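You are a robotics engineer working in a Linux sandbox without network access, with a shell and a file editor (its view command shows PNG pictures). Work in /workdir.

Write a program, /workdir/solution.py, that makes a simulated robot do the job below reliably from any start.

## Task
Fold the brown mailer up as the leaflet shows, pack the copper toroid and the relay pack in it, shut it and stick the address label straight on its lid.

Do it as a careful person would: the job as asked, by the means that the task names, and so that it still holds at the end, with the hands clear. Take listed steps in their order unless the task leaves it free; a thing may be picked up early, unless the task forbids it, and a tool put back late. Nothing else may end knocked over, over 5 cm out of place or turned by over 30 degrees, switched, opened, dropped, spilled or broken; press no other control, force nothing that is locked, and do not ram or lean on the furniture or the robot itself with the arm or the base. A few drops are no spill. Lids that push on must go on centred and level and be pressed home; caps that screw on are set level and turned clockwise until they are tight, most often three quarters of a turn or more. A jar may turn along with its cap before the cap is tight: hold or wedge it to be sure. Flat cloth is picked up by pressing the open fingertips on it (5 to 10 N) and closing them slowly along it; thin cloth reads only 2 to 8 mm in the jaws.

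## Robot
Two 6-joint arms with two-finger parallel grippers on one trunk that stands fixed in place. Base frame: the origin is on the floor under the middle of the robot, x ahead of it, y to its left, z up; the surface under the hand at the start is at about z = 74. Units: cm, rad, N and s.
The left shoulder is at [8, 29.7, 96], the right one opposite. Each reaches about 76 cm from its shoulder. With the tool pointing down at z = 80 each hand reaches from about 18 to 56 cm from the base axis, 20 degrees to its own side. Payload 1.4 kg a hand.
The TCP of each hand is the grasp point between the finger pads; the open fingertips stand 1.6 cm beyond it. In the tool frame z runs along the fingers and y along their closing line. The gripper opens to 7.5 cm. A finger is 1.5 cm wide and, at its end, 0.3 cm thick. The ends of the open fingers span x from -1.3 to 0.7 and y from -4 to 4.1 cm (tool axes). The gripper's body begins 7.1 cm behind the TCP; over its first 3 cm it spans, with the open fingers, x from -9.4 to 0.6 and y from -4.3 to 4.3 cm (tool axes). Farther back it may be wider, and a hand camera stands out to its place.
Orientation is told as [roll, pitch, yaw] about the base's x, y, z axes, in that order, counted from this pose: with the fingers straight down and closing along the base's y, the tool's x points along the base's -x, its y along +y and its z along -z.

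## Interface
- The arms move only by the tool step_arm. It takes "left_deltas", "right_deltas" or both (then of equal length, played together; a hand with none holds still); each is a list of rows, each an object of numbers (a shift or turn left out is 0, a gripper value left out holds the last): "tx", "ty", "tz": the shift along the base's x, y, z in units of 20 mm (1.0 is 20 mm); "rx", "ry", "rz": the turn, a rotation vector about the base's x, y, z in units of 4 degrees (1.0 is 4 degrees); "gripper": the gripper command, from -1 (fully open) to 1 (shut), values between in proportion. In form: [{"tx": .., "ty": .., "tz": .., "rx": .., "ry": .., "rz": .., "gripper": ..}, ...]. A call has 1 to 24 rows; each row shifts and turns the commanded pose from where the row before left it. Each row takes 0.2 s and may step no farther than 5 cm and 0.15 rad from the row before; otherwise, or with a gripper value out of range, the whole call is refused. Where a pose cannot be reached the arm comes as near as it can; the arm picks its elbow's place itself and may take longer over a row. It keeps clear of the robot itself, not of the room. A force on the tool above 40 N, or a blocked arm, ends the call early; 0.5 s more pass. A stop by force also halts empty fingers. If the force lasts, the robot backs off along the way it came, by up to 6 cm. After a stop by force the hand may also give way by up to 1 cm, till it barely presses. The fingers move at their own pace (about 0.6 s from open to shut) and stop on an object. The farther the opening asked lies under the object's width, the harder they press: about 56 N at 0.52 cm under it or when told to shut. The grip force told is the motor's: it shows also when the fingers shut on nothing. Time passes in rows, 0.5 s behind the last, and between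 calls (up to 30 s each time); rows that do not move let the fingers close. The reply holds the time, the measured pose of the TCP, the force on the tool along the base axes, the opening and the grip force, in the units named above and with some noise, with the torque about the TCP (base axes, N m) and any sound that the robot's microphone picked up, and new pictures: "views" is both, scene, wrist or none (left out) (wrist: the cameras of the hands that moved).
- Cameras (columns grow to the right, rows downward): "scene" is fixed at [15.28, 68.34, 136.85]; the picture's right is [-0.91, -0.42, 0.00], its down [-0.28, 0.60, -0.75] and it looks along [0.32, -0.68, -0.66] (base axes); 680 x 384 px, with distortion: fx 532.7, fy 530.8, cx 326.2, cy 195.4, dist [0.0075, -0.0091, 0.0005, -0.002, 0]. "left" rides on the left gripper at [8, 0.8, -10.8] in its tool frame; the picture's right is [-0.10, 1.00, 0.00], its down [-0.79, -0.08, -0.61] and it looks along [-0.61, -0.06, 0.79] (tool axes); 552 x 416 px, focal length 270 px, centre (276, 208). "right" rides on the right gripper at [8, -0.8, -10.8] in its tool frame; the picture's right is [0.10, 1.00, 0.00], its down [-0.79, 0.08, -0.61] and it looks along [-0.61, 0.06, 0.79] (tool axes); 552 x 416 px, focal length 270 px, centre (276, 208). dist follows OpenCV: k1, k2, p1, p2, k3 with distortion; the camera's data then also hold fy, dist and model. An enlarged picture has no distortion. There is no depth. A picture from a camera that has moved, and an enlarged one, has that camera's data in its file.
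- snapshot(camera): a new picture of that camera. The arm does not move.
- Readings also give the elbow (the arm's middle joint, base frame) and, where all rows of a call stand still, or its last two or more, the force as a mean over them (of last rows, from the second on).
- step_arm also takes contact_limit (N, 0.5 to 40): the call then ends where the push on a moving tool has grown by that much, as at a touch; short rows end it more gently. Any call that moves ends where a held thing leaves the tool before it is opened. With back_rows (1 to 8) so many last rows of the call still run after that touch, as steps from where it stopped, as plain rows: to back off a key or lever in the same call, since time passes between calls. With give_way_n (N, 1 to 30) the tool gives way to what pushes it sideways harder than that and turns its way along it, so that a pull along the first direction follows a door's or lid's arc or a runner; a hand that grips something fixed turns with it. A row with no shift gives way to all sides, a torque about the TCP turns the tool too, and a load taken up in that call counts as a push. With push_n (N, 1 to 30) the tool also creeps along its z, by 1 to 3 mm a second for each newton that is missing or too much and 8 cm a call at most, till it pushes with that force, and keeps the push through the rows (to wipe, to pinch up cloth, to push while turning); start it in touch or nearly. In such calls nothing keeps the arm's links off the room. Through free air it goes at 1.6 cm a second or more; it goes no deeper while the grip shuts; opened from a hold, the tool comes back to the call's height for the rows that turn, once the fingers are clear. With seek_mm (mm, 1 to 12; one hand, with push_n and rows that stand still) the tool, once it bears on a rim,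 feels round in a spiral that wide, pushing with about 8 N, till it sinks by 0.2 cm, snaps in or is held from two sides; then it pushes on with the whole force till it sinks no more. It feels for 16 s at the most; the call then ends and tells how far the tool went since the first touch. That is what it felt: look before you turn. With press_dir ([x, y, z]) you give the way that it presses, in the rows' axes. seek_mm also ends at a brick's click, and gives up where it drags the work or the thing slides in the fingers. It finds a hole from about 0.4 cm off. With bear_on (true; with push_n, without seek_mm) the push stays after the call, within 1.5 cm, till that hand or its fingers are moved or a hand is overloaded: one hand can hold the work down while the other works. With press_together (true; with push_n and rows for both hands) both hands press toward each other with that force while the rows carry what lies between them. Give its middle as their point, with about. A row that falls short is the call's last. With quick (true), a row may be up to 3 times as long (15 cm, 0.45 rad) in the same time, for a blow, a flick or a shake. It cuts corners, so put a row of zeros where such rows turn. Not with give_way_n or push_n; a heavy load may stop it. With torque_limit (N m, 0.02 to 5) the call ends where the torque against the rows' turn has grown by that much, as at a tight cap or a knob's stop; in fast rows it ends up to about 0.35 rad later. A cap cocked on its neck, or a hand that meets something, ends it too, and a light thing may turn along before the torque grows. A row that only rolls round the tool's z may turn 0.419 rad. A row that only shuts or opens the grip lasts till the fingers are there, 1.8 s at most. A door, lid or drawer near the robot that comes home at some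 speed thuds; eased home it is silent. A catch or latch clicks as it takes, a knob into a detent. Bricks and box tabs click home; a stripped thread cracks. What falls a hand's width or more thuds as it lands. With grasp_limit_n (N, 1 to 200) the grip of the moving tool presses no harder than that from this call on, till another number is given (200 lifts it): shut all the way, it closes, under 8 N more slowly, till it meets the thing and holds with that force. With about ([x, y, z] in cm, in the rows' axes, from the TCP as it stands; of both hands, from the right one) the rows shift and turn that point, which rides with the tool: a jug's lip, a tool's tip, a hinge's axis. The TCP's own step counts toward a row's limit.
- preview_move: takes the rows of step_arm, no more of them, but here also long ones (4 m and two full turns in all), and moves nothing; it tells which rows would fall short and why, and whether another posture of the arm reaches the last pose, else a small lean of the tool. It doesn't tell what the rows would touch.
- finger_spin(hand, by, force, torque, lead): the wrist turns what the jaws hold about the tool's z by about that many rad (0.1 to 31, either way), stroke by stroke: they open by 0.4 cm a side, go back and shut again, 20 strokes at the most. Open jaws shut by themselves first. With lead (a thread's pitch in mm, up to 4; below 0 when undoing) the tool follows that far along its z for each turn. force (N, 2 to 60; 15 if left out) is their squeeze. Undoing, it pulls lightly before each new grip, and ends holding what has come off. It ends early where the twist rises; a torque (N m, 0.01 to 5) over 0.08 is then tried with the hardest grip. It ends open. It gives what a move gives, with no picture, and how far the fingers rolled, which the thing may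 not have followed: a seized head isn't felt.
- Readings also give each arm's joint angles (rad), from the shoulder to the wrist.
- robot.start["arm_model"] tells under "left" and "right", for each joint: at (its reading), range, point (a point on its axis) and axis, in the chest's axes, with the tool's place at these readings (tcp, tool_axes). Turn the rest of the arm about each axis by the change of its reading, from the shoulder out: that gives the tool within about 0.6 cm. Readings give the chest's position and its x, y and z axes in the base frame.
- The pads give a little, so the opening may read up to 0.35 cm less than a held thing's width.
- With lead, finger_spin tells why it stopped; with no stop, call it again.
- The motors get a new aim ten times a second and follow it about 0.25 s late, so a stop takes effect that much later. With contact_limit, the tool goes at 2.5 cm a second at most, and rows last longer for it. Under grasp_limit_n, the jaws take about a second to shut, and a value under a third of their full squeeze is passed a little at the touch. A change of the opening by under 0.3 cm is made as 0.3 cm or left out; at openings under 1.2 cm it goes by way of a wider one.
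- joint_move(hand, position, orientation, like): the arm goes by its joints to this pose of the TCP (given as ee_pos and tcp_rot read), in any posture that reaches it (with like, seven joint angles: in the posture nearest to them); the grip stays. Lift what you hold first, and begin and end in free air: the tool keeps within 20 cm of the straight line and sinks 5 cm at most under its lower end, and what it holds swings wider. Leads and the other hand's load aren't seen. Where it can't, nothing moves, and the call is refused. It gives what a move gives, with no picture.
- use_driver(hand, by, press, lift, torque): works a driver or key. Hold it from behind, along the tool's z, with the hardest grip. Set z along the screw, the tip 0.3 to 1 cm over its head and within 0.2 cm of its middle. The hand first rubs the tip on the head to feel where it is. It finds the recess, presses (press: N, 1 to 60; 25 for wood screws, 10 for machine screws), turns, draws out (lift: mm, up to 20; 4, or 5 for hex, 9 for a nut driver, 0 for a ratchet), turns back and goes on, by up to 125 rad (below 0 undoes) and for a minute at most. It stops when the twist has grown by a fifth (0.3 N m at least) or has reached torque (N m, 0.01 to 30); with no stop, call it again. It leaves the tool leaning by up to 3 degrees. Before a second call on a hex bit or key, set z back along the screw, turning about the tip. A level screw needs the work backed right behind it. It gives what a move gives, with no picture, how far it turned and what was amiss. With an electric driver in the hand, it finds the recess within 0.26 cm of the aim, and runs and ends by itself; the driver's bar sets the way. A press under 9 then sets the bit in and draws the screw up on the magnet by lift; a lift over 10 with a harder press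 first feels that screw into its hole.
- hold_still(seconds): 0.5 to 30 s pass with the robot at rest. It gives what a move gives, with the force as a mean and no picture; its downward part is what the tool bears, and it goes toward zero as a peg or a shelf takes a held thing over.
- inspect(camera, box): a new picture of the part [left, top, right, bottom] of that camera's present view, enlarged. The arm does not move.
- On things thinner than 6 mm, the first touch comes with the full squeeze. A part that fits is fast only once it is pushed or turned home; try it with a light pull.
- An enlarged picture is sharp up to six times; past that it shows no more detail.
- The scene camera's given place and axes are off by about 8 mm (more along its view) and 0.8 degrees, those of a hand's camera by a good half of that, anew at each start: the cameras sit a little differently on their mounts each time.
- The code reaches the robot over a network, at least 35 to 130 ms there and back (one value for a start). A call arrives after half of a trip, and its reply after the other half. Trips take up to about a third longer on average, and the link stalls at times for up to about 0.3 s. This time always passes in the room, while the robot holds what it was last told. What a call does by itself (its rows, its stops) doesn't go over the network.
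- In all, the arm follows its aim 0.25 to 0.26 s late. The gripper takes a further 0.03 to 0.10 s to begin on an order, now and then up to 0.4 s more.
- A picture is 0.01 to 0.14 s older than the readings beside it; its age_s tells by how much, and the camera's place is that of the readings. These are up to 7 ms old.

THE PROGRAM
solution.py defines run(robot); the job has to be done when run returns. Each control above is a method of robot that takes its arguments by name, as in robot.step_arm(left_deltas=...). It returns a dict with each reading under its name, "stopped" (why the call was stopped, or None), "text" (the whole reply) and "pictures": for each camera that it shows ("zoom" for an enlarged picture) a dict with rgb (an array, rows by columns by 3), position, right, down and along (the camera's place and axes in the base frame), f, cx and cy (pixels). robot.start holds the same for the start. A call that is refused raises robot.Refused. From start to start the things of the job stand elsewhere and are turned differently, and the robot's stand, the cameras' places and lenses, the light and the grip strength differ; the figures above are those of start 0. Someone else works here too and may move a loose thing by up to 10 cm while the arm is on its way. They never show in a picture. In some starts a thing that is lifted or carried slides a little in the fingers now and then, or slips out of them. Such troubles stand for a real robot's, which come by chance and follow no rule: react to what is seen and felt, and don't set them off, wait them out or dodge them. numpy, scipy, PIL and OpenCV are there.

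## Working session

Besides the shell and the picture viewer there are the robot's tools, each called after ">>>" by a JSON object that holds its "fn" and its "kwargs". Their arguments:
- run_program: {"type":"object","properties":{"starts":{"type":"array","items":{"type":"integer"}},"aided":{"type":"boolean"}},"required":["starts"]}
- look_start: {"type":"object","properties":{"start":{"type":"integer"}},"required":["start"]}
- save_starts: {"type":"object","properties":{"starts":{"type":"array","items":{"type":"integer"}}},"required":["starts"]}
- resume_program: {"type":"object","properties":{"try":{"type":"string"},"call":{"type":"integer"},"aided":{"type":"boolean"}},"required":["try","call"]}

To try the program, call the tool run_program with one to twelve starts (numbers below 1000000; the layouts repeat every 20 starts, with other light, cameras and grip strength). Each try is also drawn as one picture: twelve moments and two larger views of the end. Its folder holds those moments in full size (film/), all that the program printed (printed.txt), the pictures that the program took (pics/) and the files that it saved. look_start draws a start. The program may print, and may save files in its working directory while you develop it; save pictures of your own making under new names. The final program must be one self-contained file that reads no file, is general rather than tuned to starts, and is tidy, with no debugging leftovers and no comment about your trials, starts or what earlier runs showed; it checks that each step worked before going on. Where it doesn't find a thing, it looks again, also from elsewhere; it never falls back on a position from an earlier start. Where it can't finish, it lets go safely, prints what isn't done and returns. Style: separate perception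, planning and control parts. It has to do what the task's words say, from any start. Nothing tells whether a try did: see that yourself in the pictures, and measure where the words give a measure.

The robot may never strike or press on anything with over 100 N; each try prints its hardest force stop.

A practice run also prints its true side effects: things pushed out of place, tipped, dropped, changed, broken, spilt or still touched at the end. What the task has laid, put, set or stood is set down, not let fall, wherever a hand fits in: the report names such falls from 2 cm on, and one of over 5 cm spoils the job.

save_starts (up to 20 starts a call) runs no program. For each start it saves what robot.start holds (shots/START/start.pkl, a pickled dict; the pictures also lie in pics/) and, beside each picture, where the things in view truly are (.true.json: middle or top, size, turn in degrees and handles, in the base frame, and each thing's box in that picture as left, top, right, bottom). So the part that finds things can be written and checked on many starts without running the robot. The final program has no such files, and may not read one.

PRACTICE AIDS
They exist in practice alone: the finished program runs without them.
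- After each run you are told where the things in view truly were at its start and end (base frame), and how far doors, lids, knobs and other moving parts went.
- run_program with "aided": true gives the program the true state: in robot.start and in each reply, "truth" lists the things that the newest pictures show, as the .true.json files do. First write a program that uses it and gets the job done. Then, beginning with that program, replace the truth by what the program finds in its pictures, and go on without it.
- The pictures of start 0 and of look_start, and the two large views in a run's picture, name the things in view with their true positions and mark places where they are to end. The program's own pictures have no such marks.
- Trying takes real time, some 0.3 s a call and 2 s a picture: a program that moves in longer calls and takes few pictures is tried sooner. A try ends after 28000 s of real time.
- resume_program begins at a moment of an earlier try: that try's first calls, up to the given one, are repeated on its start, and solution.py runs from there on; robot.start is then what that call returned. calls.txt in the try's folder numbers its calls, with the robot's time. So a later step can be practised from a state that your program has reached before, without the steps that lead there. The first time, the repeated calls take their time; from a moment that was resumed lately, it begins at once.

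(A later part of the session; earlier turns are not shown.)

>>> {"fn": "run_program", "kwargs": {"starts": [43,55,74,63,75,94], "aided": true}}

```text
start 43: the program ran to its end; ended at 366 s after 294 calls; force stops 0; side effects: none; picture: runs/132_start43/film.png
truly, at the start (base frame, cm): brown mailer middle [33.1, -7.2, 74.1], turned -93.0 degrees; copper toroid middle [49.9, 7.8, 74.8], turned 71.0 degrees; brown mailer inside top [33.5, -7.2, 74.3], turned -93.0 degrees; relay pack middle [60.4, 19.8, 74.8], turned -178.0 degrees; address label middle [42.9, -42.1, 81.6], turned -123.0 degrees; brown mailer right wall top middle [32.4, -22.0, 74.1], turned to -0.0 degrees (shut 90.0, open 0.0); brown mailer right inner wall middle [32.2, -25.0, 74.1], turned to 0.0 degrees (shut 90.0, open 0.0); brown mailer right outer wall middle [32.5, -18.9, 74.1], turned to -0.0 degrees (shut 90.0, open 0.0); brown mailer right front ear middle [25.4, -17.3, 74.1], turned to -0.0 degrees (shut 90.0, open 0.0); brown mailer right back ear middle [39.8, -18.0, 74.1], turned to 0.0 degrees (shut 90.0, open 0.0); brown mailer right lid wing middle [47.1, -17.7, 74.1], turned to 0.0 degrees (shut 90.0, open 0.0); brown mailer front wall middle [25.8, -6.8, 74.1], turned to -0.0 degrees (shut 90.0, open 0.0); brown mailer back wall middle [40.5, -7.6, 74.1], turned to -0.0 degrees (shut 90.0, open 0.0); brown mailer lid middle [47.7, -8.0, 74.1], turned to -0.0 degrees (shut 90.0, open 0.0); label feeder middle [47.6, -45.3, 77.7], turned -123.0 degrees; brown mailer left front ear middle [26.5, 3.6, 74.1], turned to -0.0 degrees (shut 90.0, open 0.0)
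truly, at the end (base frame, cm): brown mailer middle [32.8, -6.6, 74.2], turned -93.0 degrees; copper toroid middle [49.9, 7.8, 74.8], turned 71.0 degrees; brown mailer inside top [33.2, -6.6, 74.3], turned -93.0 degrees; relay pack middle [60.4, 19.8, 74.8], turned -178.0 degrees; brown mailer front wall middle [25.6, -6.3, 75.0], turned to 18.2 degrees (shut 90.0, open 0.0); brown mailer right front ear middle [25.2, -16.7, 75.0], turned to 0.7 degrees (shut 90.0, open 0.0); brown mailer right outer wall middle [32.2, -18.3, 74.2], turned to 0.6 degrees (shut 90.0, open 0.0); brown mailer right wall top middle [32.1, -21.4, 74.2], turned to 0.2 degrees (shut 90.0, open 0.0); brown mailer left front ear middle [26.2, 4.1, 75.0], turned to 0.5 degrees (shut 90.0, open 0.0); brown mailer back wall middle [40.1, -7.0, 74.2], turned to -0.0 degrees (shut 90.0, open 0.0); brown mailer right back ear middle [39.4, -17.4, 74.2], turned to 0.8 degrees (shut 90.0, open 0.0); brown mailer right inner wall middle [31.9, -24.4, 74.3], turned to 0.1 degrees (shut 90.0, open 0.0); brown mailer left outer wall middle [33.3, 5.0, 74.2], turned to 0.2 degrees (shut 90.0, open 0.0); brown mailer left back ear middle [40.4, 3.5, 74.2], turned to 0.3 degrees (shut 90.0, open 0.0); brown mailer left wall top middle [33.5, 8.1, 74.2], turned to 0.2 degrees (shut 90.0, open 0.0); brown mailer lid middle [47.3, -7.3, 74.2], turned to 0.2 degrees (shut 90.0, open 0.0)
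truly, parts that move: brown mailer right wall top turns from 90 (shut) to 0 (open) degrees: -0 at the start, -0 to 0.3 on the way, 0.2 at the end; brown mailer right inner wall turns from 90 (shut) to 0 (open) degrees: 0 at the start, 0 to 0.1 on the way, 0.1 at the end; brown mailer right outer wall turns from 90 (shut) to 0 (open) degrees: -0 at the start, -0.1 to 0.8 on the way, 0.6 at the end; brown mailer right front ear turns from 90 (shut) to 0 (open) degrees: -0 at the start, -0 to 0.8 on the way, 0.7 at the end; brown mailer right back ear turns from 90 (shut) to 0 (open) degrees: 0 at the start, 0 to 4.4 on the way, 0.8 at the end; brown mailer right lid wing turns from 90 (shut) to 0 (open) degrees: 0 at the start, -0.1 to 0.7 on the way, 0.4 at the end; brown mailer front wall turns from 90 (shut) to 0 (open) degrees: -0 at the start, -0 to 38.8 on the way, 18.2 at the end; brown mailer back wall turns from 90 (shut) to 0 (open) degrees: -0 at the start, -0 to 10.6 on the way, -0 at the end

start 55: the program ran to its end; ended at 335 s after 281 calls; force stops 0; side effects: none; picture: runs/132_start55/film.png
truly, at the start (base frame, cm): brown mailer middle [34.5, -11.0, 74.1], turned -91.0 degrees; copper toroid middle [55.3, 6.2, 74.8], turned -60.0 degrees; brown mailer inside top [34.9, -11.0, 74.3], turned -91.0 degrees; relay pack middle [46.5, 23.6, 74.8], turned 26.0 degrees; address label middle [54.0, -36.1, 81.6], turned -58.0 degrees; brown mailer left inner wall middle [34.7, 6.9, 74.1], turned to -0.0 degrees (shut 90.0, open 0.0); brown mailer left wall top middle [34.7, 3.8, 74.1], turned to -0.0 degrees (shut 90.0, open 0.0); brown mailer left outer wall middle [34.6, 0.7, 74.1], turned to -0.0 degrees (shut 90.0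, open 0.0); brown mailer left front ear middle [27.4, -0.4, 74.1], turned to -0.0 degrees (shut 90.0, open 0.0); brown mailer front wall middle [27.1, -10.9, 74.1], turned to 0.0 degrees (shut 90.0, open 0.0); brown mailer right front ear middle [27.1, -21.3, 74.1], turned to -0.0 degrees (shut 90.0, open 0.0); brown mailer left back ear middle [41.8, -0.7, 74.1], turned to 0.0 degrees (shut 90.0, open 0.0); brown mailer right outer wall middle [34.3, -22.6, 74.1], turned to -0.0 degrees (shut 90.0, open 0.0); brown mailer right wall top middle [34.2, -25.8, 74.1], turned to -0.0 degrees (shut 90.0, open 0.0); brown mailer back wall middle [41.8, -11.1, 74.1], turned to -0.0 degrees (shut 90.0, open 0.0); brown mailer right back ear middle [41.5, -21.5, 74.1], turned to 0.0 degrees (shut 90.0, open 0.0)
truly, at the end (base frame, cm): brown mailer middle [35.4, -10.7, 74.1], turned -90.0 degrees; copper toroid middle [55.3, 6.2, 74.8], turned -60.0 degrees; brown mailer inside top [35.8, -10.7, 74.3], turned -90.0 degrees; relay pack middle [46.5, 23.6, 74.8], turned 26.0 degrees; brown mailer front wall middle [28.2, -10.7, 75.1], turned to 19.5 degrees (shut 90.0, open 0.0); brown mailer right front ear middle [28.4, -21.2, 75.1], turned to 0.7 degrees (shut 90.0, open 0.0); brown mailer right outer wall middle [35.4, -22.4, 74.2], turned to 0.5 degrees (shut 90.0, open 0.0); brown mailer right wall top middle [35.4, -25.5, 74.2], turned to 0.4 degrees (shut 90.0, open 0.0); brown mailer left front ear middle [28.3, -0.3, 75.1], turned to 0.6 degrees (shut 90.0, open 0.0); brown mailer back wall middle [42.8, -10.7, 74.1], turned to -0.0 degrees (shut 90.0, open 0.0); brown mailer right back ear middle [42.6, -21.1, 74.2], turned to 0.9 degrees (shut 90.0, open 0.0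); brown mailer right inner wall middle [35.5, -28.6, 74.2], turned to -0.0 degrees (shut 90.0, open 0.0); brown mailer left outer wall middle [35.3, 0.9, 74.2], turned to 0.1 degrees (shut 90.0, open 0.0); brown mailer left wall top middle [35.3, 4.1, 74.2], turned to 0.3 degrees (shut 90.0, open 0.0); brown mailer left back ear middle [42.5, -0.2, 74.2], turned to 1.1 degrees (shut 90.0, open 0.0); brown mailer lid middle [49.9, -10.7, 74.2], turned to 0.1 degrees (shut 90.0, open 0.0)
truly, parts that move: brown mailer left inner wall turns from 90 (shut) to 0 (open) degrees: -0 at the start, -0 to 0.1 on the way, 0.1 at the end; brown mailer left wall top turns from 90 (shut) to 0 (open) degrees: -0 at the start, -0 to 0.3 on the way, 0.3 at the end; brown mailer left outer wall turns from 90 (shut) to 0 (open) degrees: -0 at the start, -0 to 0.6 on the way, 0.1 at the end; brown mailer left front ear turns from 90 (shut) to 0 (open) degrees: -0 at the start, -0 to 0.7 on the way, 0.6 at the end; brown mailer front wall turns from 90 (shut) to 0 (open) degrees: 0 at the start, 0 to 41.1 on the way, 19.5 at the end; brown mailer right front ear turns from 90 (shut) to 0 (open) degrees: -0 at the start, -0 to 0.7 on the way, 0.7 at the end; brown mailer left back ear turns from 90 (shut) to 0 (open) degrees: 0 at the start, 0 to 8.3 on the way, 1.1 at the end; brown mailer right outer wall turns from 90 (shut) to 0 (open) degrees: -0 at the start, -0.2 to 1.1 on the way, 0.5 at the end

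start 74: the program ran to its end; ended at 347 s after 298 calls; force stops 1, the hardest at 40 N; side effects: none; picture: runs/132_start74/film.png
truly, at the start (base frame, cm): brown mailer middle [38.2, 2.4, 74.1], turned -85.0 degrees; copper toroid middle [48.5, 26.3, 74.8], turned 20.0 degrees; brown mailer inside top [38.6, 2.4, 74.3], turned -85.0 degrees; relay pack middle [32.5, 27.2, 74.8], turned -124.0 degrees; address label middle [57.9, -29.0, 81.6], turned -109.0 degrees; brown mailer right front ear middle [32.0, -8.6, 74.1], turned to -0.0 degrees (shut 90.0, open 0.0); brown mailer left inner wall middle [36.7, 20.2, 74.1], turned to -0.0 degrees (shut 90.0, open 0.0); brown mailer left wall top middle [36.9, 17.1, 74.1], turned to -0.0 degrees (shut 90.0, open 0.0); brown mailer left outer wall middle [37.2, 14.0, 74.1], turned to -0.0 degrees (shut 90.0, open 0.0); brown mailer right outer wall middle [39.3, -9.2, 74.1], turned to -0.0 degrees (shut 90.0, open 0.0); brown mailer right wall top middle [39.6, -12.3, 74.1], turned to -0.0 degrees (shut 90.0, open 0.0); brown mailer left front ear middle [30.2, 12.2, 74.1], turned to -0.0 degrees (shut 90.0, open 0.0); brown mailer right inner wall middle [39.8, -15.4, 74.1], turned to -0.0 degrees (shut 90.0, open 0.0); brown mailer left back ear middle [44.5, 13.4, 74.1], turned to 0.0 degrees (shut 90.0, open 0.0); brown mailer front wall middle [31.0, 1.7, 74.1], turned to 0.0 degrees (shut 90.0, open 0.0); brown mailer right back ear middle [46.3, -7.4, 74.1], turned to 0.0 degrees (shut 90.0, open 0.0)
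truly, at the end (base frame, cm): brown mailer middle [37.1, 1.9, 74.2], turned -84.0 degrees; copper toroid middle [48.5, 26.3, 74.8], turned 20.0 degrees; brown mailer inside top [37.5, 2.0, 74.3], turned -84.0 degrees; relay pack middle [32.5, 27.2, 74.8], turned -124.0 degrees; address label middle [57.9, -29.0, 81.6], turned -109.0 degrees; brown mailer front wall middle [29.8, 1.2, 74.8], turned to 13.8 degrees (shut 90.0, open 0.0); brown mailer left front ear middle [29.0, 11.7, 74.8], turned to 1.0 degrees (shut 90.0, open 0.0); brown mailer left outer wall middle [35.9, 13.5, 74.2], turned to 0.7 degrees (shut 90.0, open 0.0); brown mailer right front ear middle [31.0, -9.1, 74.8], turned to 0.4 degrees (shut 90.0, open 0.0); brown mailer left wall top middle [35.6, 16.7, 74.2], turned to 0.2 degrees (shut 90.0, open 0.0); brown mailer back wall middle [44.4, 2.7, 74.2], turned to -0.1 degrees (shut 90.0, open 0.0); brown mailer left back ear middle [43.2, 13.0, 74.2], turned to 0.5 degrees (shut 90.0, open 0.0); brown mailer right outer wall middle [38.2, -9.7, 74.2], turned to 0.4 degrees (shut 90.0, open 0.0); brown mailer left inner wall middle [35.3, 19.7, 74.3], turned to 0.0 degrees (shut 90.0, open 0.0); brown mailer right wall top middle [38.5, -12.8, 74.2], turned to 0.1 degrees (shut 90.0, open 0.0); brown mailer right back ear middle [45.2, -7.8, 74.2], turned to 0.4 degrees (shut 90.0, open 0.0)
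truly, parts that move: brown mailer right front ear turns from 90 (shut) to 0 (open) degrees: -0 at the start, -0 to 0.5 on the way, 0.4 at the end; brown mailer left inner wall turns from 90 (shut) to 0 (open) degrees: -0 at the start, -0 to 0.1 on the way, 0 at the end; brown mailer left wall top turns from 90 (shut) to 0 (open) degrees: -0 at the start, -0 to 0.2 on the way, 0.2 at the end; brown mailer left outer wall turns from 90 (shut) to 0 (open) degrees: -0 at the start, -0.1 to 1.1 on the way, 0.7 at the end; brown mailer right outer wall turns from 90 (shut) to 0 (open) degrees: -0 at the start, -0 to 0.5 on the way, 0.4 at the end; brown mailer right wall top turns from 90 (shut) to 0 (open) degrees: -0 at the start, -0 to 0.3 on the way, 0.1 at the end; brown mailer left front ear turns from 90 (shut) to 0 (open) degrees: -0 at the start, -0 to 1.2 on the way, 1 at the end; brown mailer right inner wall turns from 90 (shut) to 0 (open) degrees: -0 at the start, -0 to 0.1 on the way, 0.1 at the end

start 63: the program ran to its end; ended at 341 s after 286 calls; force stops 0; side effects: none; picture: runs/132_start63/film.png
truly, at the start (base frame, cm): brown mailer middle [33.1, -7.2, 74.1], turned -93.0 degrees; copper toroid middle [49.9, 7.8, 74.8], turned 72.0 degrees; brown mailer inside top [33.5, -7.2, 74.3], turned -93.0 degrees; relay pack middle [60.4, 19.8, 74.8], turned -178.0 degrees; address label middle [42.9, -42.1, 81.6], turned -123.0 degrees; brown mailer right front ear middle [25.4, -17.3, 74.1], turned to -0.0 degrees (shut 90.0, open 0.0); brown mailer right outer wall middle [32.5, -18.8, 74.1], turned to -0.0 degrees (shut 90.0, open 0.0); brown mailer front wall middle [25.8, -6.8, 74.1], turned to -0.0 degrees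 (shut 90.0, open 0.0); brown mailer right wall top middle [32.4, -22.0, 74.1], turned to -0.0 degrees (shut 90.0, open 0.0); brown mailer right back ear middle [39.8, -18.0, 74.1], turned to 0.0 degrees (shut 90.0, open 0.0); brown mailer right inner wall middle [32.2, -25.0, 74.1], turned to 0.0 degrees (shut 90.0, open 0.0); brown mailer back wall middle [40.5, -7.6, 74.1], turned to -0.0 degrees (shut 90.0, open 0.0); brown mailer left front ear middle [26.5, 3.6, 74.1], turned to -0.0 degrees (shut 90.0, open 0.0); brown mailer right lid wing middle [47.1, -17.6, 74.1], turned to 0.0 degrees (shut 90.0, open 0.0); brown mailer left outer wall middle [33.7, 4.4, 74.1], turned to -0.0 degrees (shut 90.0, open 0.0); brown mailer lid middle [47.7, -8.0, 74.1], turned to -0.0 degrees (shut 90.0, open 0.0)
truly, at the end (base frame, cm): brown mailer middle [34.1, -7.2, 74.2], turned -91.0 degrees; copper toroid middle [49.9, 7.8, 74.8], turned 72.0 degrees; brown mailer inside top [34.5, -7.2, 74.3], turned -91.0 degrees; relay pack middle [60.4, 19.8, 74.8], turned -178.0 degrees; address label middle [42.9, -42.1, 81.6], turned -123.0 degrees; brown mailer front wall middle [27.0, -7.0, 75.1], turned to 20.1 degrees (shut 90.0, open 0.0); brown mailer right front ear middle [26.9, -17.5, 75.1], turned to 0.6 degrees (shut 90.0, open 0.0); brown mailer right outer wall middle [33.9, -18.8, 74.2], turned to 0.5 degrees (shut 90.0, open 0.0); brown mailer right wall top middle [33.8, -22.0, 74.2], turned to 0.3 degrees (shut 90.0, open 0.0); brown mailer left front ear middle [27.3, 3.4, 75.1], turned to 0.5 degrees (shut 90.0, open 0.0); brown mailer back wall middle [41.5, -7.4, 74.2], turned to -0.0 degrees (shut 90.0, open 0.0); brown mailer right back ear middle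 [41.1, -17.8, 74.2], turned to 0.6 degrees (shut 90.0, open 0.0); brown mailer right inner wall middle [33.7, -25.0, 74.3], turned to 0.2 degrees (shut 90.0, open 0.0); brown mailer left outer wall middle [34.4, 4.5, 74.2], turned to 0.2 degrees (shut 90.0, open 0.0); brown mailer left wall top middle [34.5, 7.6, 74.2], turned to 0.2 degrees (shut 90.0, open 0.0); brown mailer left back ear middle [41.5, 3.1, 74.2], turned to 0.1 degrees (shut 90.0, open 0.0)
truly, parts that move: brown mailer right front ear turns from 90 (shut) to 0 (open) degrees: -0 at the start, -0 to 0.7 on the way, 0.6 at the end; brown mailer right outer wall turns from 90 (shut) to 0 (open) degrees: -0 at the start, -0.1 to 0.8 on the way, 0.5 at the end; brown mailer front wall turns from 90 (shut) to 0 (open) degrees: -0 at the start, -0 to 41.6 on the way, 20.1 at the end; brown mailer right wall top turns from 90 (shut) to 0 (open) degrees: -0 at the start, -0 to 0.4 on the way, 0.3 at the end; brown mailer right back ear turns from 90 (shut) to 0 (open) degrees: 0 at the start, 0 to 5.6 on the way, 0.6 at the end; brown mailer right inner wall turns from 90 (shut) to 0 (open) degrees: 0 at the start, 0 to 0.2 on the way, 0.2 at the end; brown mailer back wall turns from 90 (shut) to 0 (open) degrees: -0 at the start, -0 to 10.9 on the way, -0 at the end; brown mailer left front ear turns from 90 (shut) to 0 (open) degrees: -0 at the start, -0 to 0.6 on the way, 0.5 at the end

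start 75: the program ran to its end; ended at 313 s after 274 calls; force stops 3, the hardest at 40 N; side effects: none; picture: runs/132_start75/film.png
truly, at the start (base frame, cm): brown mailer middle [34.5, -11.0, 74.1], turned -91.0 degrees; copper toroid middle [55.3, 6.2, 74.8], turned -60.0 degrees; brown mailer inside top [34.9, -11.0, 74.3], turned -91.0 degrees; relay pack middle [46.5, 23.6, 74.8], turned 26.0 degrees; address label middle [54.0, -36.1, 81.6], turned -58.0 degrees; brown mailer right outer wall middle [34.3, -22.6, 74.1], turned to -0.0 degrees (shut 90.0, open 0.0); brown mailer right wall top middle [34.2, -25.8, 74.1], turned to -0.0 degrees (shut 90.0, open 0.0); brown mailer right back ear middle [41.5, -21.5, 74.1], turned to 0.0 degrees (shut 90.0, open 0.0); brown mailer right front ear middle [27.1, -21.3, 74.1], turned to -0.0 degrees (shut 90.0, open 0.0); brown mailer back wall middle [41.8, -11.1, 74.1], turned to -0.0 degrees (shut 90.0, open 0.0); brown mailer front wall middle [27.1, -10.9, 74.1], turned to 0.0 degrees (shut 90.0, open 0.0); brown mailer right inner wall middle [34.2, -28.8, 74.1], turned to -0.0 degrees (shut 90.0, open 0.0); brown mailer right lid wing middle [48.8, -20.9, 74.1], turned to 0.0 degrees (shut 90.0, open 0.0); brown mailer left front ear middle [27.4, -0.4, 74.1], turned to -0.0 degrees (shut 90.0, open 0.0); brown mailer left inner wall middle [34.7, 6.9, 74.1], turned to -0.0 degrees (shut 90.0, open 0.0); brown mailer left wall top middle [34.7, 3.8, 74.1], turned to -0.0 degrees (shut 90.0, open 0.0)
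truly, at the end (base frame, cm): brown mailer middle [35.4, -10.7, 74.2], turned -92.0 degrees; copper toroid middle [55.3, 6.2, 74.8], turned -60.0 degrees; brown mailer inside top [35.8, -10.7, 74.3], turned -92.0 degrees; relay pack middle [46.5, 23.6, 74.8], turned 26.0 degrees; address label middle [54.0, -36.1, 81.6], turned -58.0 degrees; brown mailer front wall middle [28.1, -10.4, 74.2], turned to 0.5 degrees (shut 90.0, open 0.0); brown mailer right front ear middle [27.8, -20.8, 74.2], turned to 0.6 degrees (shut 90.0, open 0.0); brown mailer right outer wall middle [35.0, -22.3, 74.2], turned to 0.4 degrees (shut 90.0, open 0.0); brown mailer right wall top middle [34.8, -25.4, 74.2], turned to 0.6 degrees (shut 90.0, open 0.0); brown mailer left front ear middle [28.6, 0.0, 74.2], turned to 0.5 degrees (shut 90.0, open 0.0); brown mailer back wall middle [42.7, -10.9, 74.1], turned to 0.0 degrees (shut 90.0, open 0.0); brown mailer right back ear middle [42.2, -21.4, 74.2], turned to 1.0 degrees (shut 90.0, open 0.0); brown mailer right inner wall middle [34.7, -28.5, 74.3], turned to 0.1 degrees (shut 90.0, open 0.0); brown mailer left outer wall middle [35.8, 1.0, 74.2], turned to 0.0 degrees (shut 90.0, open 0.0); brown mailer left wall top middle [35.9, 4.1, 74.2], turned to 0.4 degrees (shut 90.0, open 0.0); brown mailer left back ear middle [42.9, -0.5, 74.2], turned to 0.5 degrees (shut 90.0, open 0.0)
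truly, parts that move: brown mailer right outer wall turns from 90 (shut) to 0 (open) degrees: -0 at the start, -0.1 to 0.6 on the way, 0.4 at the end; brown mailer right wall top turns from 90 (shut) to 0 (open) degrees: -0 at the start, -0 to 0.6 on the way, 0.6 at the end; brown mailer right back ear turns from 90 (shut) to 0 (open) degrees: 0 at the start, 0 to 4.8 on the way, 1 at the end; brown mailer right front ear turns from 90 (shut) to 0 (open) degrees: -0 at the start, -0 to 0.6 on the way, 0.6 at the end; brown mailer back wall turns from 90 (shut) to 0 (open) degrees: -0 at the start, -0 to 11 on the way, 0 at the end; brown mailer front wall turns from 90 (shut) to 0 (open) degrees: 0 at the start, 0 to 0.6 on the way, 0.5 at the end; brown mailer right inner wall turns from 90 (shut) to 0 (open) degrees: -0 at the start, -0 to 0.1 on the way, 0.1 at the end; brown mailer right lid wing turns from 90 (shut) to 0 (open) degrees: 0 at the start, -0.2 to 0.3 on the way, -0 at the end

start 94: the program ran to its end; ended at 388 s after 311 calls; force stops 0; side effects: none; picture: runs/132_start94/film.png
truly, at the start (base frame, cm): brown mailer middle [38.2, 2.4, 74.1], turned -85.0 degrees; copper toroid middle [48.5, 26.3, 74.8], turned 20.0 degrees; brown mailer inside top [38.6, 2.4, 74.3], turned -85.0 degrees; relay pack middle [32.5, 27.2, 74.8], turned -124.0 degrees; address label middle [57.9, -29.0, 81.6], turned -109.0 degrees; brown mailer left front ear middle [30.2, 12.2, 74.1], turned to -0.0 degrees (shut 90.0, open 0.0); brown mailer left outer wall middle [37.2, 14.0, 74.1], turned to -0.0 degrees (shut 90.0, open 0.0); brown mailer left wall top middle [36.9, 17.1, 74.1], turned to -0.0 degrees (shut 90.0, open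 0.0); brown mailer left inner wall middle [36.7, 20.2, 74.1], turned to -0.0 degrees (shut 90.0, open 0.0); brown mailer right front ear middle [32.0, -8.6, 74.1], turned to -0.0 degrees (shut 90.0, open 0.0); brown mailer front wall middle [31.0, 1.7, 74.1], turned to 0.0 degrees (shut 90.0, open 0.0); brown mailer left back ear middle [44.5, 13.4, 74.1], turned to 0.0 degrees (shut 90.0, open 0.0); brown mailer right outer wall middle [39.3, -9.2, 74.1], turned to -0.0 degrees (shut 90.0, open 0.0); brown mailer right wall top middle [39.6, -12.3, 74.1], turned to -0.0 degrees (shut 90.0, open 0.0); brown mailer right inner wall middle [39.8, -15.4, 74.1], turned to -0.0 degrees (shut 90.0, open 0.0); brown mailer back wall middle [45.6, 3.0, 74.1], turned to -0.0 degrees (shut 90.0, open 0.0)
truly, at the end (base frame, cm): brown mailer middle [39.5, 2.2, 74.2], turned -85.0 degrees; copper toroid middle [48.5, 26.3, 74.8], turned 20.0 degrees; brown mailer inside top [39.9, 2.3, 74.3], turned -85.0 degrees; relay pack middle [32.5, 27.2, 74.8], turned -124.0 degrees; address label middle [57.9, -29.0, 81.6], turned -109.0 degrees; brown mailer front wall middle [32.3, 1.6, 74.8], turned to 13.8 degrees (shut 90.0, open 0.0); brown mailer left front ear middle [31.5, 12.0, 74.8], turned to 0.5 degrees (shut 90.0, open 0.0); brown mailer left outer wall middle [38.5, 13.8, 74.2], turned to 0.7 degrees (shut 90.0, open 0.0); brown mailer right front ear middle [33.4, -8.8, 74.8], turned to 0.5 degrees (shut 90.0, open 0.0); brown mailer left wall top middle [38.2, 16.9, 74.2], turned to 0.1 degrees (shut 90.0, open 0.0); brown mailer back wall middle [46.8, 2.9, 74.2], turned to 0.0 degrees (shut 90.0, open 0.0); brown mailer right outer wall middle [40.5, -9.4, 74.2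], turned to 0.3 degrees (shut 90.0, open 0.0); brown mailer left back ear middle [45.7, 13.3, 74.2], turned to 0.9 degrees (shut 90.0, open 0.0); brown mailer left inner wall middle [37.9, 20.0, 74.3], turned to -0.1 degrees (shut 90.0, open 0.0); brown mailer right wall top middle [40.8, -12.5, 74.2], turned to 0.2 degrees (shut 90.0, open 0.0); brown mailer right back ear middle [47.6, -7.5, 74.2], turned to 0.6 degrees (shut 90.0, open 0.0)
truly, parts that move: brown mailer left front ear turns from 90 (shut) to 0 (open) degrees: -0 at the start, -0 to 0.6 on the way, 0.5 at the end; brown mailer left outer wall turns from 90 (shut) to 0 (open) degrees: -0 at the start, -0.1 to 1.1 on the way, 0.7 at the end; brown mailer left wall top turns from 90 (shut) to 0 (open) degrees: -0 at the start, -0 to 0.2 on the way, 0.1 at the end; brown mailer left inner wall turns from 90 (shut) to 0 (open) degrees: -0 at the start, -0.1 to -0 on the way, -0.1 at the end; brown mailer right front ear turns from 90 (shut) to 0 (open) degrees: -0 at the start, -0 to 0.6 on the way, 0.5 at the end; brown mailer front wall turns from 90 (shut) to 0 (open) degrees: 0 at the start, 0 to 33.6 on the way, 13.8 at the end; brown mailer left back ear turns from 90 (shut) to 0 (open) degrees: 0 at the start, 0 to 5.8 on the way, 0.9 at the end; brown mailer right outer wall turns from 90 (shut) to 0 (open) degrees: -0 at the start, -0.2 to 0.5 on the way, 0.3 at the end
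```

```bash
cd /workdir; for s in runs/132_*; do echo == $s; grep -E "^T |trouble |CRASH|no plan" $s/out.txt | sort -k2,2 -k5,6 | cut -c3-170; done
```

```text
== runs/132_start43
b l u10.1 g 8 p19 from 0 caught 6.81/7 |  5.7 6.79/ 6 |  0.1 5.52/ 0 set 0.0
b l u10.1 g 8 p24 from 0 caught 6.90/5 |  0.1 4.99/ 0 |  0.1 4.62/ 0 set 0.0
b r u9.6 g 8 p19 from 0 caught 7.15/12 |  5.8 7.13/10 | 10.2 7.11/ 8 set 0.1
b r u9.6 g 8 p24 from 0 caught 6.67/6 |  0.1 4.76/ 0 |  0.1 4.44/ 0 set 0.0
b l u10.1 g13 p19 from 0 caught 6.97/16 |  5.6 6.95/15 |  9.8 6.92/13 set 0.1
b r u9.6 g13 p19 from 0 caught 6.12/5 |  0.1 4.74/ 0 |  0.1 4.44/ 0 set 0.0
b l u10.1 g13 p24 from 0 caught 7.20/12 |  5.5 7.15/11 | 10.6 7.13/10 set 0.1
b l u9.6 g13 p24 from 0 caught 5.93/0 |  0.1 4.49/ 0 |  0.1 4.46/ 0 set 0.0
b l u10.1 g17 p19 from 0 caught 7.06/11 |  5.0 7.04/16 | 10.3 6.99/14 set 0.1
b r u9.6 g17 p19 from 0 caught 5.91/0 |  0.1 4.55/ 0 |  0.1 4.53/ 0 set 0.0
b r u10.1 g17 p24 from 0 caught 7.11/12 |  5.5 7.08/11 | 10.1 7.02/14 set 0.1
b r u9.6 g17 p24 from -0 caught 6.16/0 |  0.1 4.92/ 0 |  0.1 4.62/ 0 set 0.0
f l u3.5 g10 p22 from 0 caught 7.08/11 |  5.2 7.06/10 | 10.5 7.04/ 9 | 13.3 6.99/17 | 25.0 6.60/10 |  6.9 4.76/ 0 set 6.9
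f r u3.5 g10 p22 from 7 caught 6.79/11 | 11.5 6.76/10 | 16.4 6.74/ 8 | 19.2 6.28/14 | 27.5 5.36/15 | 38.6 5.20/17 set 18.2
ft trouble a move fell short
== runs/132_start55
b l u9.6 g 8 p19 from 0 caught 7.08/6 |  5.6 6.83/10 | 10.9 6.81/ 8 set 0.1
b l u9.6 g 8 p24 from 0 caught 6.33/8 |  0.1 4.42/ 0 |  0.1 4.39/ 0 set 0.1
b r u10.1 g 8 p19 from -0 caught 7.04/15 |  5.0 7.04/10 |  9.7 7.02/ 9 set 0.1
b r u10.1 g 8 p24 from 0 caught 6.79/11 |  5.6 6.76/10 | 10.4 6.74/ 9 set 0.0
b l u9.6 g13 p19 from 0 caught 6.21/3 |  0.1 4.53/ 0 |  0.1 4.51/ 0 set 0.0
b r u10.1 g13 p19 from 0 caught 6.83/14 |  5.2 6.81/12 | 10.3 6.79/11 set 0.2
b l u9.6 g13 p24 from 0 caught 6.95/10 |  5.2 6.92/ 9 | 10.9 6.88/14 set 0.1
b r u10.1 g13 p24 from 0 caught 6.83/13 |  5.3 6.83/12 |  0.1 5.13/ 0 set 0.0
b r u10.1 g17 p19 from 0 caught 6.92/14 |  5.5 6.90/15 | 10.4 6.85/14 set 0.0
b r u9.6 g17 p19 from 0 caught 6.14/6 |  0.1 4.49/ 1 |  0.1 4.46/ 0 set 0.0
b l u10.1 g17 p24 from 0 caught 6.69/12 |  5.7 6.62/15 | 10.2 6.60/14 set 0.0
b l u9.6 g17 p24 from 0 caught 7.13/14 |  4.7 7.06/13 | 10.2 7.04/14 set 0.0
f r u3.5 g10 p22 from 0 caught 6.99/10 |  5.5 6.97/ 9 | 11.0 6.95/ 7 | 13.4 6.92/16 | 24.1 6.60/10 | 10.3 4.42/ 0 set 10.3
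f r u3.5 g10 p22 from 10 caught 6.51/12 | 15.4 6.46/11 | 20.2 6.44/ 9 | 22.5 6.03/11 | 29.5 5.24/16 | 40.9 5.20/16 set 19.5
== runs/132_start63
b l u10.1 g 8 p19 from 0 caught 6.93/11 |  5.6 6.90/ 9 | 10.7 6.87/ 8 set 0.1
b l u10.1 g 8 p24 from 0 caught 6.97/6 |  5.5 6.85/ 7 |  9.8 6.82/ 5 set 0.1
b l u9.6 g 8 p19 from 0 caught 7.08/10 |  4.8 7.07/ 9 | 10.1 7.04/ 8 set 0.1
b r u9.6 g 8 p24 from 0 caught 6.90/5 |  0.1 5.26/ 1 |  0.1 4.42/ 1 set 0.1
b l u10.1 g13 p19 from 0 caught 6.85/11 |  5.0 6.82/ 9 |  9.6 6.79/ 8 set -0.0
b r u9.6 g13 p19 from 0 caught 5.94/0 |  0.0 4.54/ 0 |  0.0 4.51/ 0 set 0.0
b r u10.1 g13 p24 from 0 caught 6.87/16 |  5.1 6.85/14 | 10.2 6.80/11 set 0.2
b r u9.6 g13 p24 from 0 caught 6.68/10 |  5.5 6.66/10 |  0.1 4.69/ 0 set 0.1
b l u9.6 g17 p19 from 0 caught 6.05/5 |  0.2 4.61/ 0 |  0.2 4.59/ 0 set 0.0
b r u10.1 g17 p19 from -0 caught 6.92/15 |  5.2 6.90/15 |  9.8 6.86/12 set 0.1
b l u10.1 g17 p24 from 0 caught 6.92/15 |  5.3 6.87/14 | 10.9 6.85/12 set 0.1
b r u9.6 g17 p24 from -0 caught 6.22/14 |  0.1 4.63/ 1 |  0.1 4.63/ 0 set 0.0
f r u3.5 g10 p22 from 0 caught 7.14/12 |  5.7 7.13/12 | 11.2 7.08/ 9 | 13.8 7.06/16 | 25.5 6.57/10 |  9.1 4.44/ 0 set 9.1
f r u3.5 g10 p22 from 9 caught 6.61/12 | 13.8 6.58/10 | 19.1 6.55/ 8 | 21.9 6.31/16 | 30.5 5.38/ 9 | 41.4 5.14/17 set 20.1
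== runs/132_start74
b l u10.1 g 8 p19 from 0 caught 6.08/0 |  0.0 4.58/ 0 |  0.1 4.58/ 0 set 0.0
b l u9.6 g 8 p19 from -0 caught 6.81/10 |  5.6 6.79/ 8 |  0.0 5.10/ 0 set 0.0
b r u10.1 g 8 p24 from 0 caught 7.07/7 |  5.5 7.07/ 5 |  0.1 5.41/ 0 set 0.1
b r u9.6 g 8 p24 from -0 caught 6.16/0 |  0.1 4.50/ 0 |  0.1 4.47/ 0 set -0.0
b r u10.1 g13 p19 from 0 caught 7.10/14 |  5.3 7.10/13 |  9.5 7.07/11 set 0.1
b r u9.6 g13 p19 from 0 caught 6.14/0 |  0.0 4.65/ 1 |  0.1 4.63/ 0 set 0.0
b l u9.6 g13 p24 from 0 caught 6.11/8 |  0.1 4.71/ 0 |  0.1 4.39/ 0 set 0.0
b r u10.1 g13 p24 from 0 caught 7.23/17 |  5.1 7.20/14 | 10.0 7.18/13 set 0.1
b l u9.6 g17 p19 from 0 caught 6.19/3 |  0.1 4.47/ 1 |  0.1 4.45/ 0 set 0.0
b r u10.1 g17 p19 from 0 caught 7.10/13 |  5.5 7.07/12 | 10.4 6.97/13 set 0.1
b l u10.1 g17 p24 from 0 caught 6.94/15 |  5.5 6.92/14 | 10.4 6.86/11 set 0.2
b l u9.6 g17 p24 from 0 caught 6.03/0 |  0.1 4.60/ 0 |  0.1 4.58/ 0 set 0.0
f l u3.5 g10 p22 from 0 caught 7.07/14 |  5.3 7.05/13 | 10.6 7.02/12 | 13.2 6.99/16 |  5.6 6.16/ 0 |  5.6 4.45/ 0 set 5.6
f l u3.5 g10 p22 from 6 caught 6.63/9 |  9.9 6.63/ 7 | 12.9 6.60/ 6 | 15.2 5.88/10 | 22.5 5.25/17 | 33.5 5.23/17 set 13.8
ft trouble a hand was stopped
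== runs/132_start75
b l u9.6 g 8 p24 from 0 caught 6.44/6 |  0.1 4.80/ 0 |  0.1 4.49/ 0 set -0.0
b r u10.1 g 8 p19 from -0 caught 7.05/8 |  5.2 7.03/ 7 |  0.1 5.43/ 0 set 0.0
b r u10.1 g 8 p24 from 0 caught 6.88/11 |  5.2 6.86/10 |  0.0 5.77/ 0 set 0.1
b r u9.6 g 8 p19 from 0 caught 6.66/6 |  0.1 4.73/ 2 |  0.1 4.45/ 0 set 0.0
b l u10.1 g13 p19 from 0 caught 6.90/7 |  5.1 6.85/14 | 10.0 6.83/12 set 0.2
b r u9.6 g13 p19 from -0 caught 6.16/1 |  0.1 4.73/ 1 |  0.1 4.43/ 0 set 0.0
b l u10.1 g13 p24 from 0 caught 6.99/12 |  5.6 6.97/10 | 10.1 6.93/ 9 set 0.0
b r u9.6 g13 p24 from 0 caught 6.25/4 |  0.1 4.58/ 1 |  0.1 4.56/ 0 set 0.1
b l u10.1 g17 p19 from 0 caught 6.80/14 |  5.2 6.77/15 |  9.8 6.73/15 set 0.1
b l u9.6 g17 p19 from 0 caught 7.09/14 |  5.4 7.06/15 | 11.0 6.99/15 set 0.2
b l u9.6 g17 p24 from 0 caught 5.94/0 |  0.1 4.62/ 0 |  0.1 4.60/ 0 set 0.0
b r u10.1 g17 p24 from 0 caught 6.81/15 |  5.1 6.79/14 | 10.2 6.73/14 set 0.2
ght trouble a hand was stopped
ght trouble a hand was stopped
ght trouble a hand was stopped
== runs/132_start94
b l u10.1 g 8 p19 from 0 caught 6.58/7 |  5.4 6.58/ 6 |  0.0 4.93/ 0 set 0.0
b l u9.6 g 8 p19 from 0 caught 6.90/9 |  5.6 6.87/ 8 |  0.0 5.19/ 0 set 0.0
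b l u9.6 g 8 p24 from 0 caught 6.90/6 |  0.1 5.48/ 0 |  0.1 4.58/ 0 set 0.1
b r u10.1 g 8 p24 from 0 caught 7.05/7 |  5.0 7.05/ 7 |  0.1 4.47/ 0 set 0.1
b r u10.1 g13 p19 from -0 caught 6.99/10 |  0.0 5.34/ 1 |  0.1 4.47/ 0 set 0.0
b r u9.6 g13 p19 from 0 caught 6.53/11 |  0.1 4.67/ 0 |  0.1 4.38/ 0 set 0.0
b l u10.1 g13 p24 from 0 caught 6.90/16 |  5.7 6.87/14 | 10.4 6.84/12 set 0.2
b r u9.6 g13 p24 from 0 caught 7.10/16 |  5.1 7.08/14 |  0.1 5.08/ 0 set 0.1
b l u9.6 g17 p19 from 0 caught 6.09/11 |  0.1 4.55/ 0 |  0.1 4.55/ 0 set 0.0
b r u10.1 g17 p19 from 0 caught 6.90/15 |  5.5 6.90/14 |  0.0 5.45/ 0 set 0.0
b l u9.6 g17 p24 from 0 caught 7.05/11 |  6.1 6.99/16 | 11.2 6.96/13 set 0.1
b r u10.1 g17 p24 from 0 caught 6.93/14 |  5.4 6.90/12 | 10.1 6.84/16 set 0.0
f l u3.5 g10 p22 from 0 caught 7.10/12 |  5.1 7.08/10 | 10.7 7.05/ 9 | 13.1 6.99/16 |  5.5 5.86/ 0 |  5.5 4.38/ 0 set 5.5
f l u3.5 g10 p22 from 6 caught 6.38/12 | 11.1 6.35/10 | 15.6 6.32/ 8 | 13.7 5.45/16 | 22.5 5.28/17 | 33.3 5.22/16 set 13.8
f l u3.5 g10 p22 from 6 caught 6.44/11 | 11.0 6.41/10 | 16.0 6.38/ 8 | 18.2 5.65/10 | 21.3 5.22/17 |  4.2 4.38/ 0 set 5.5
```

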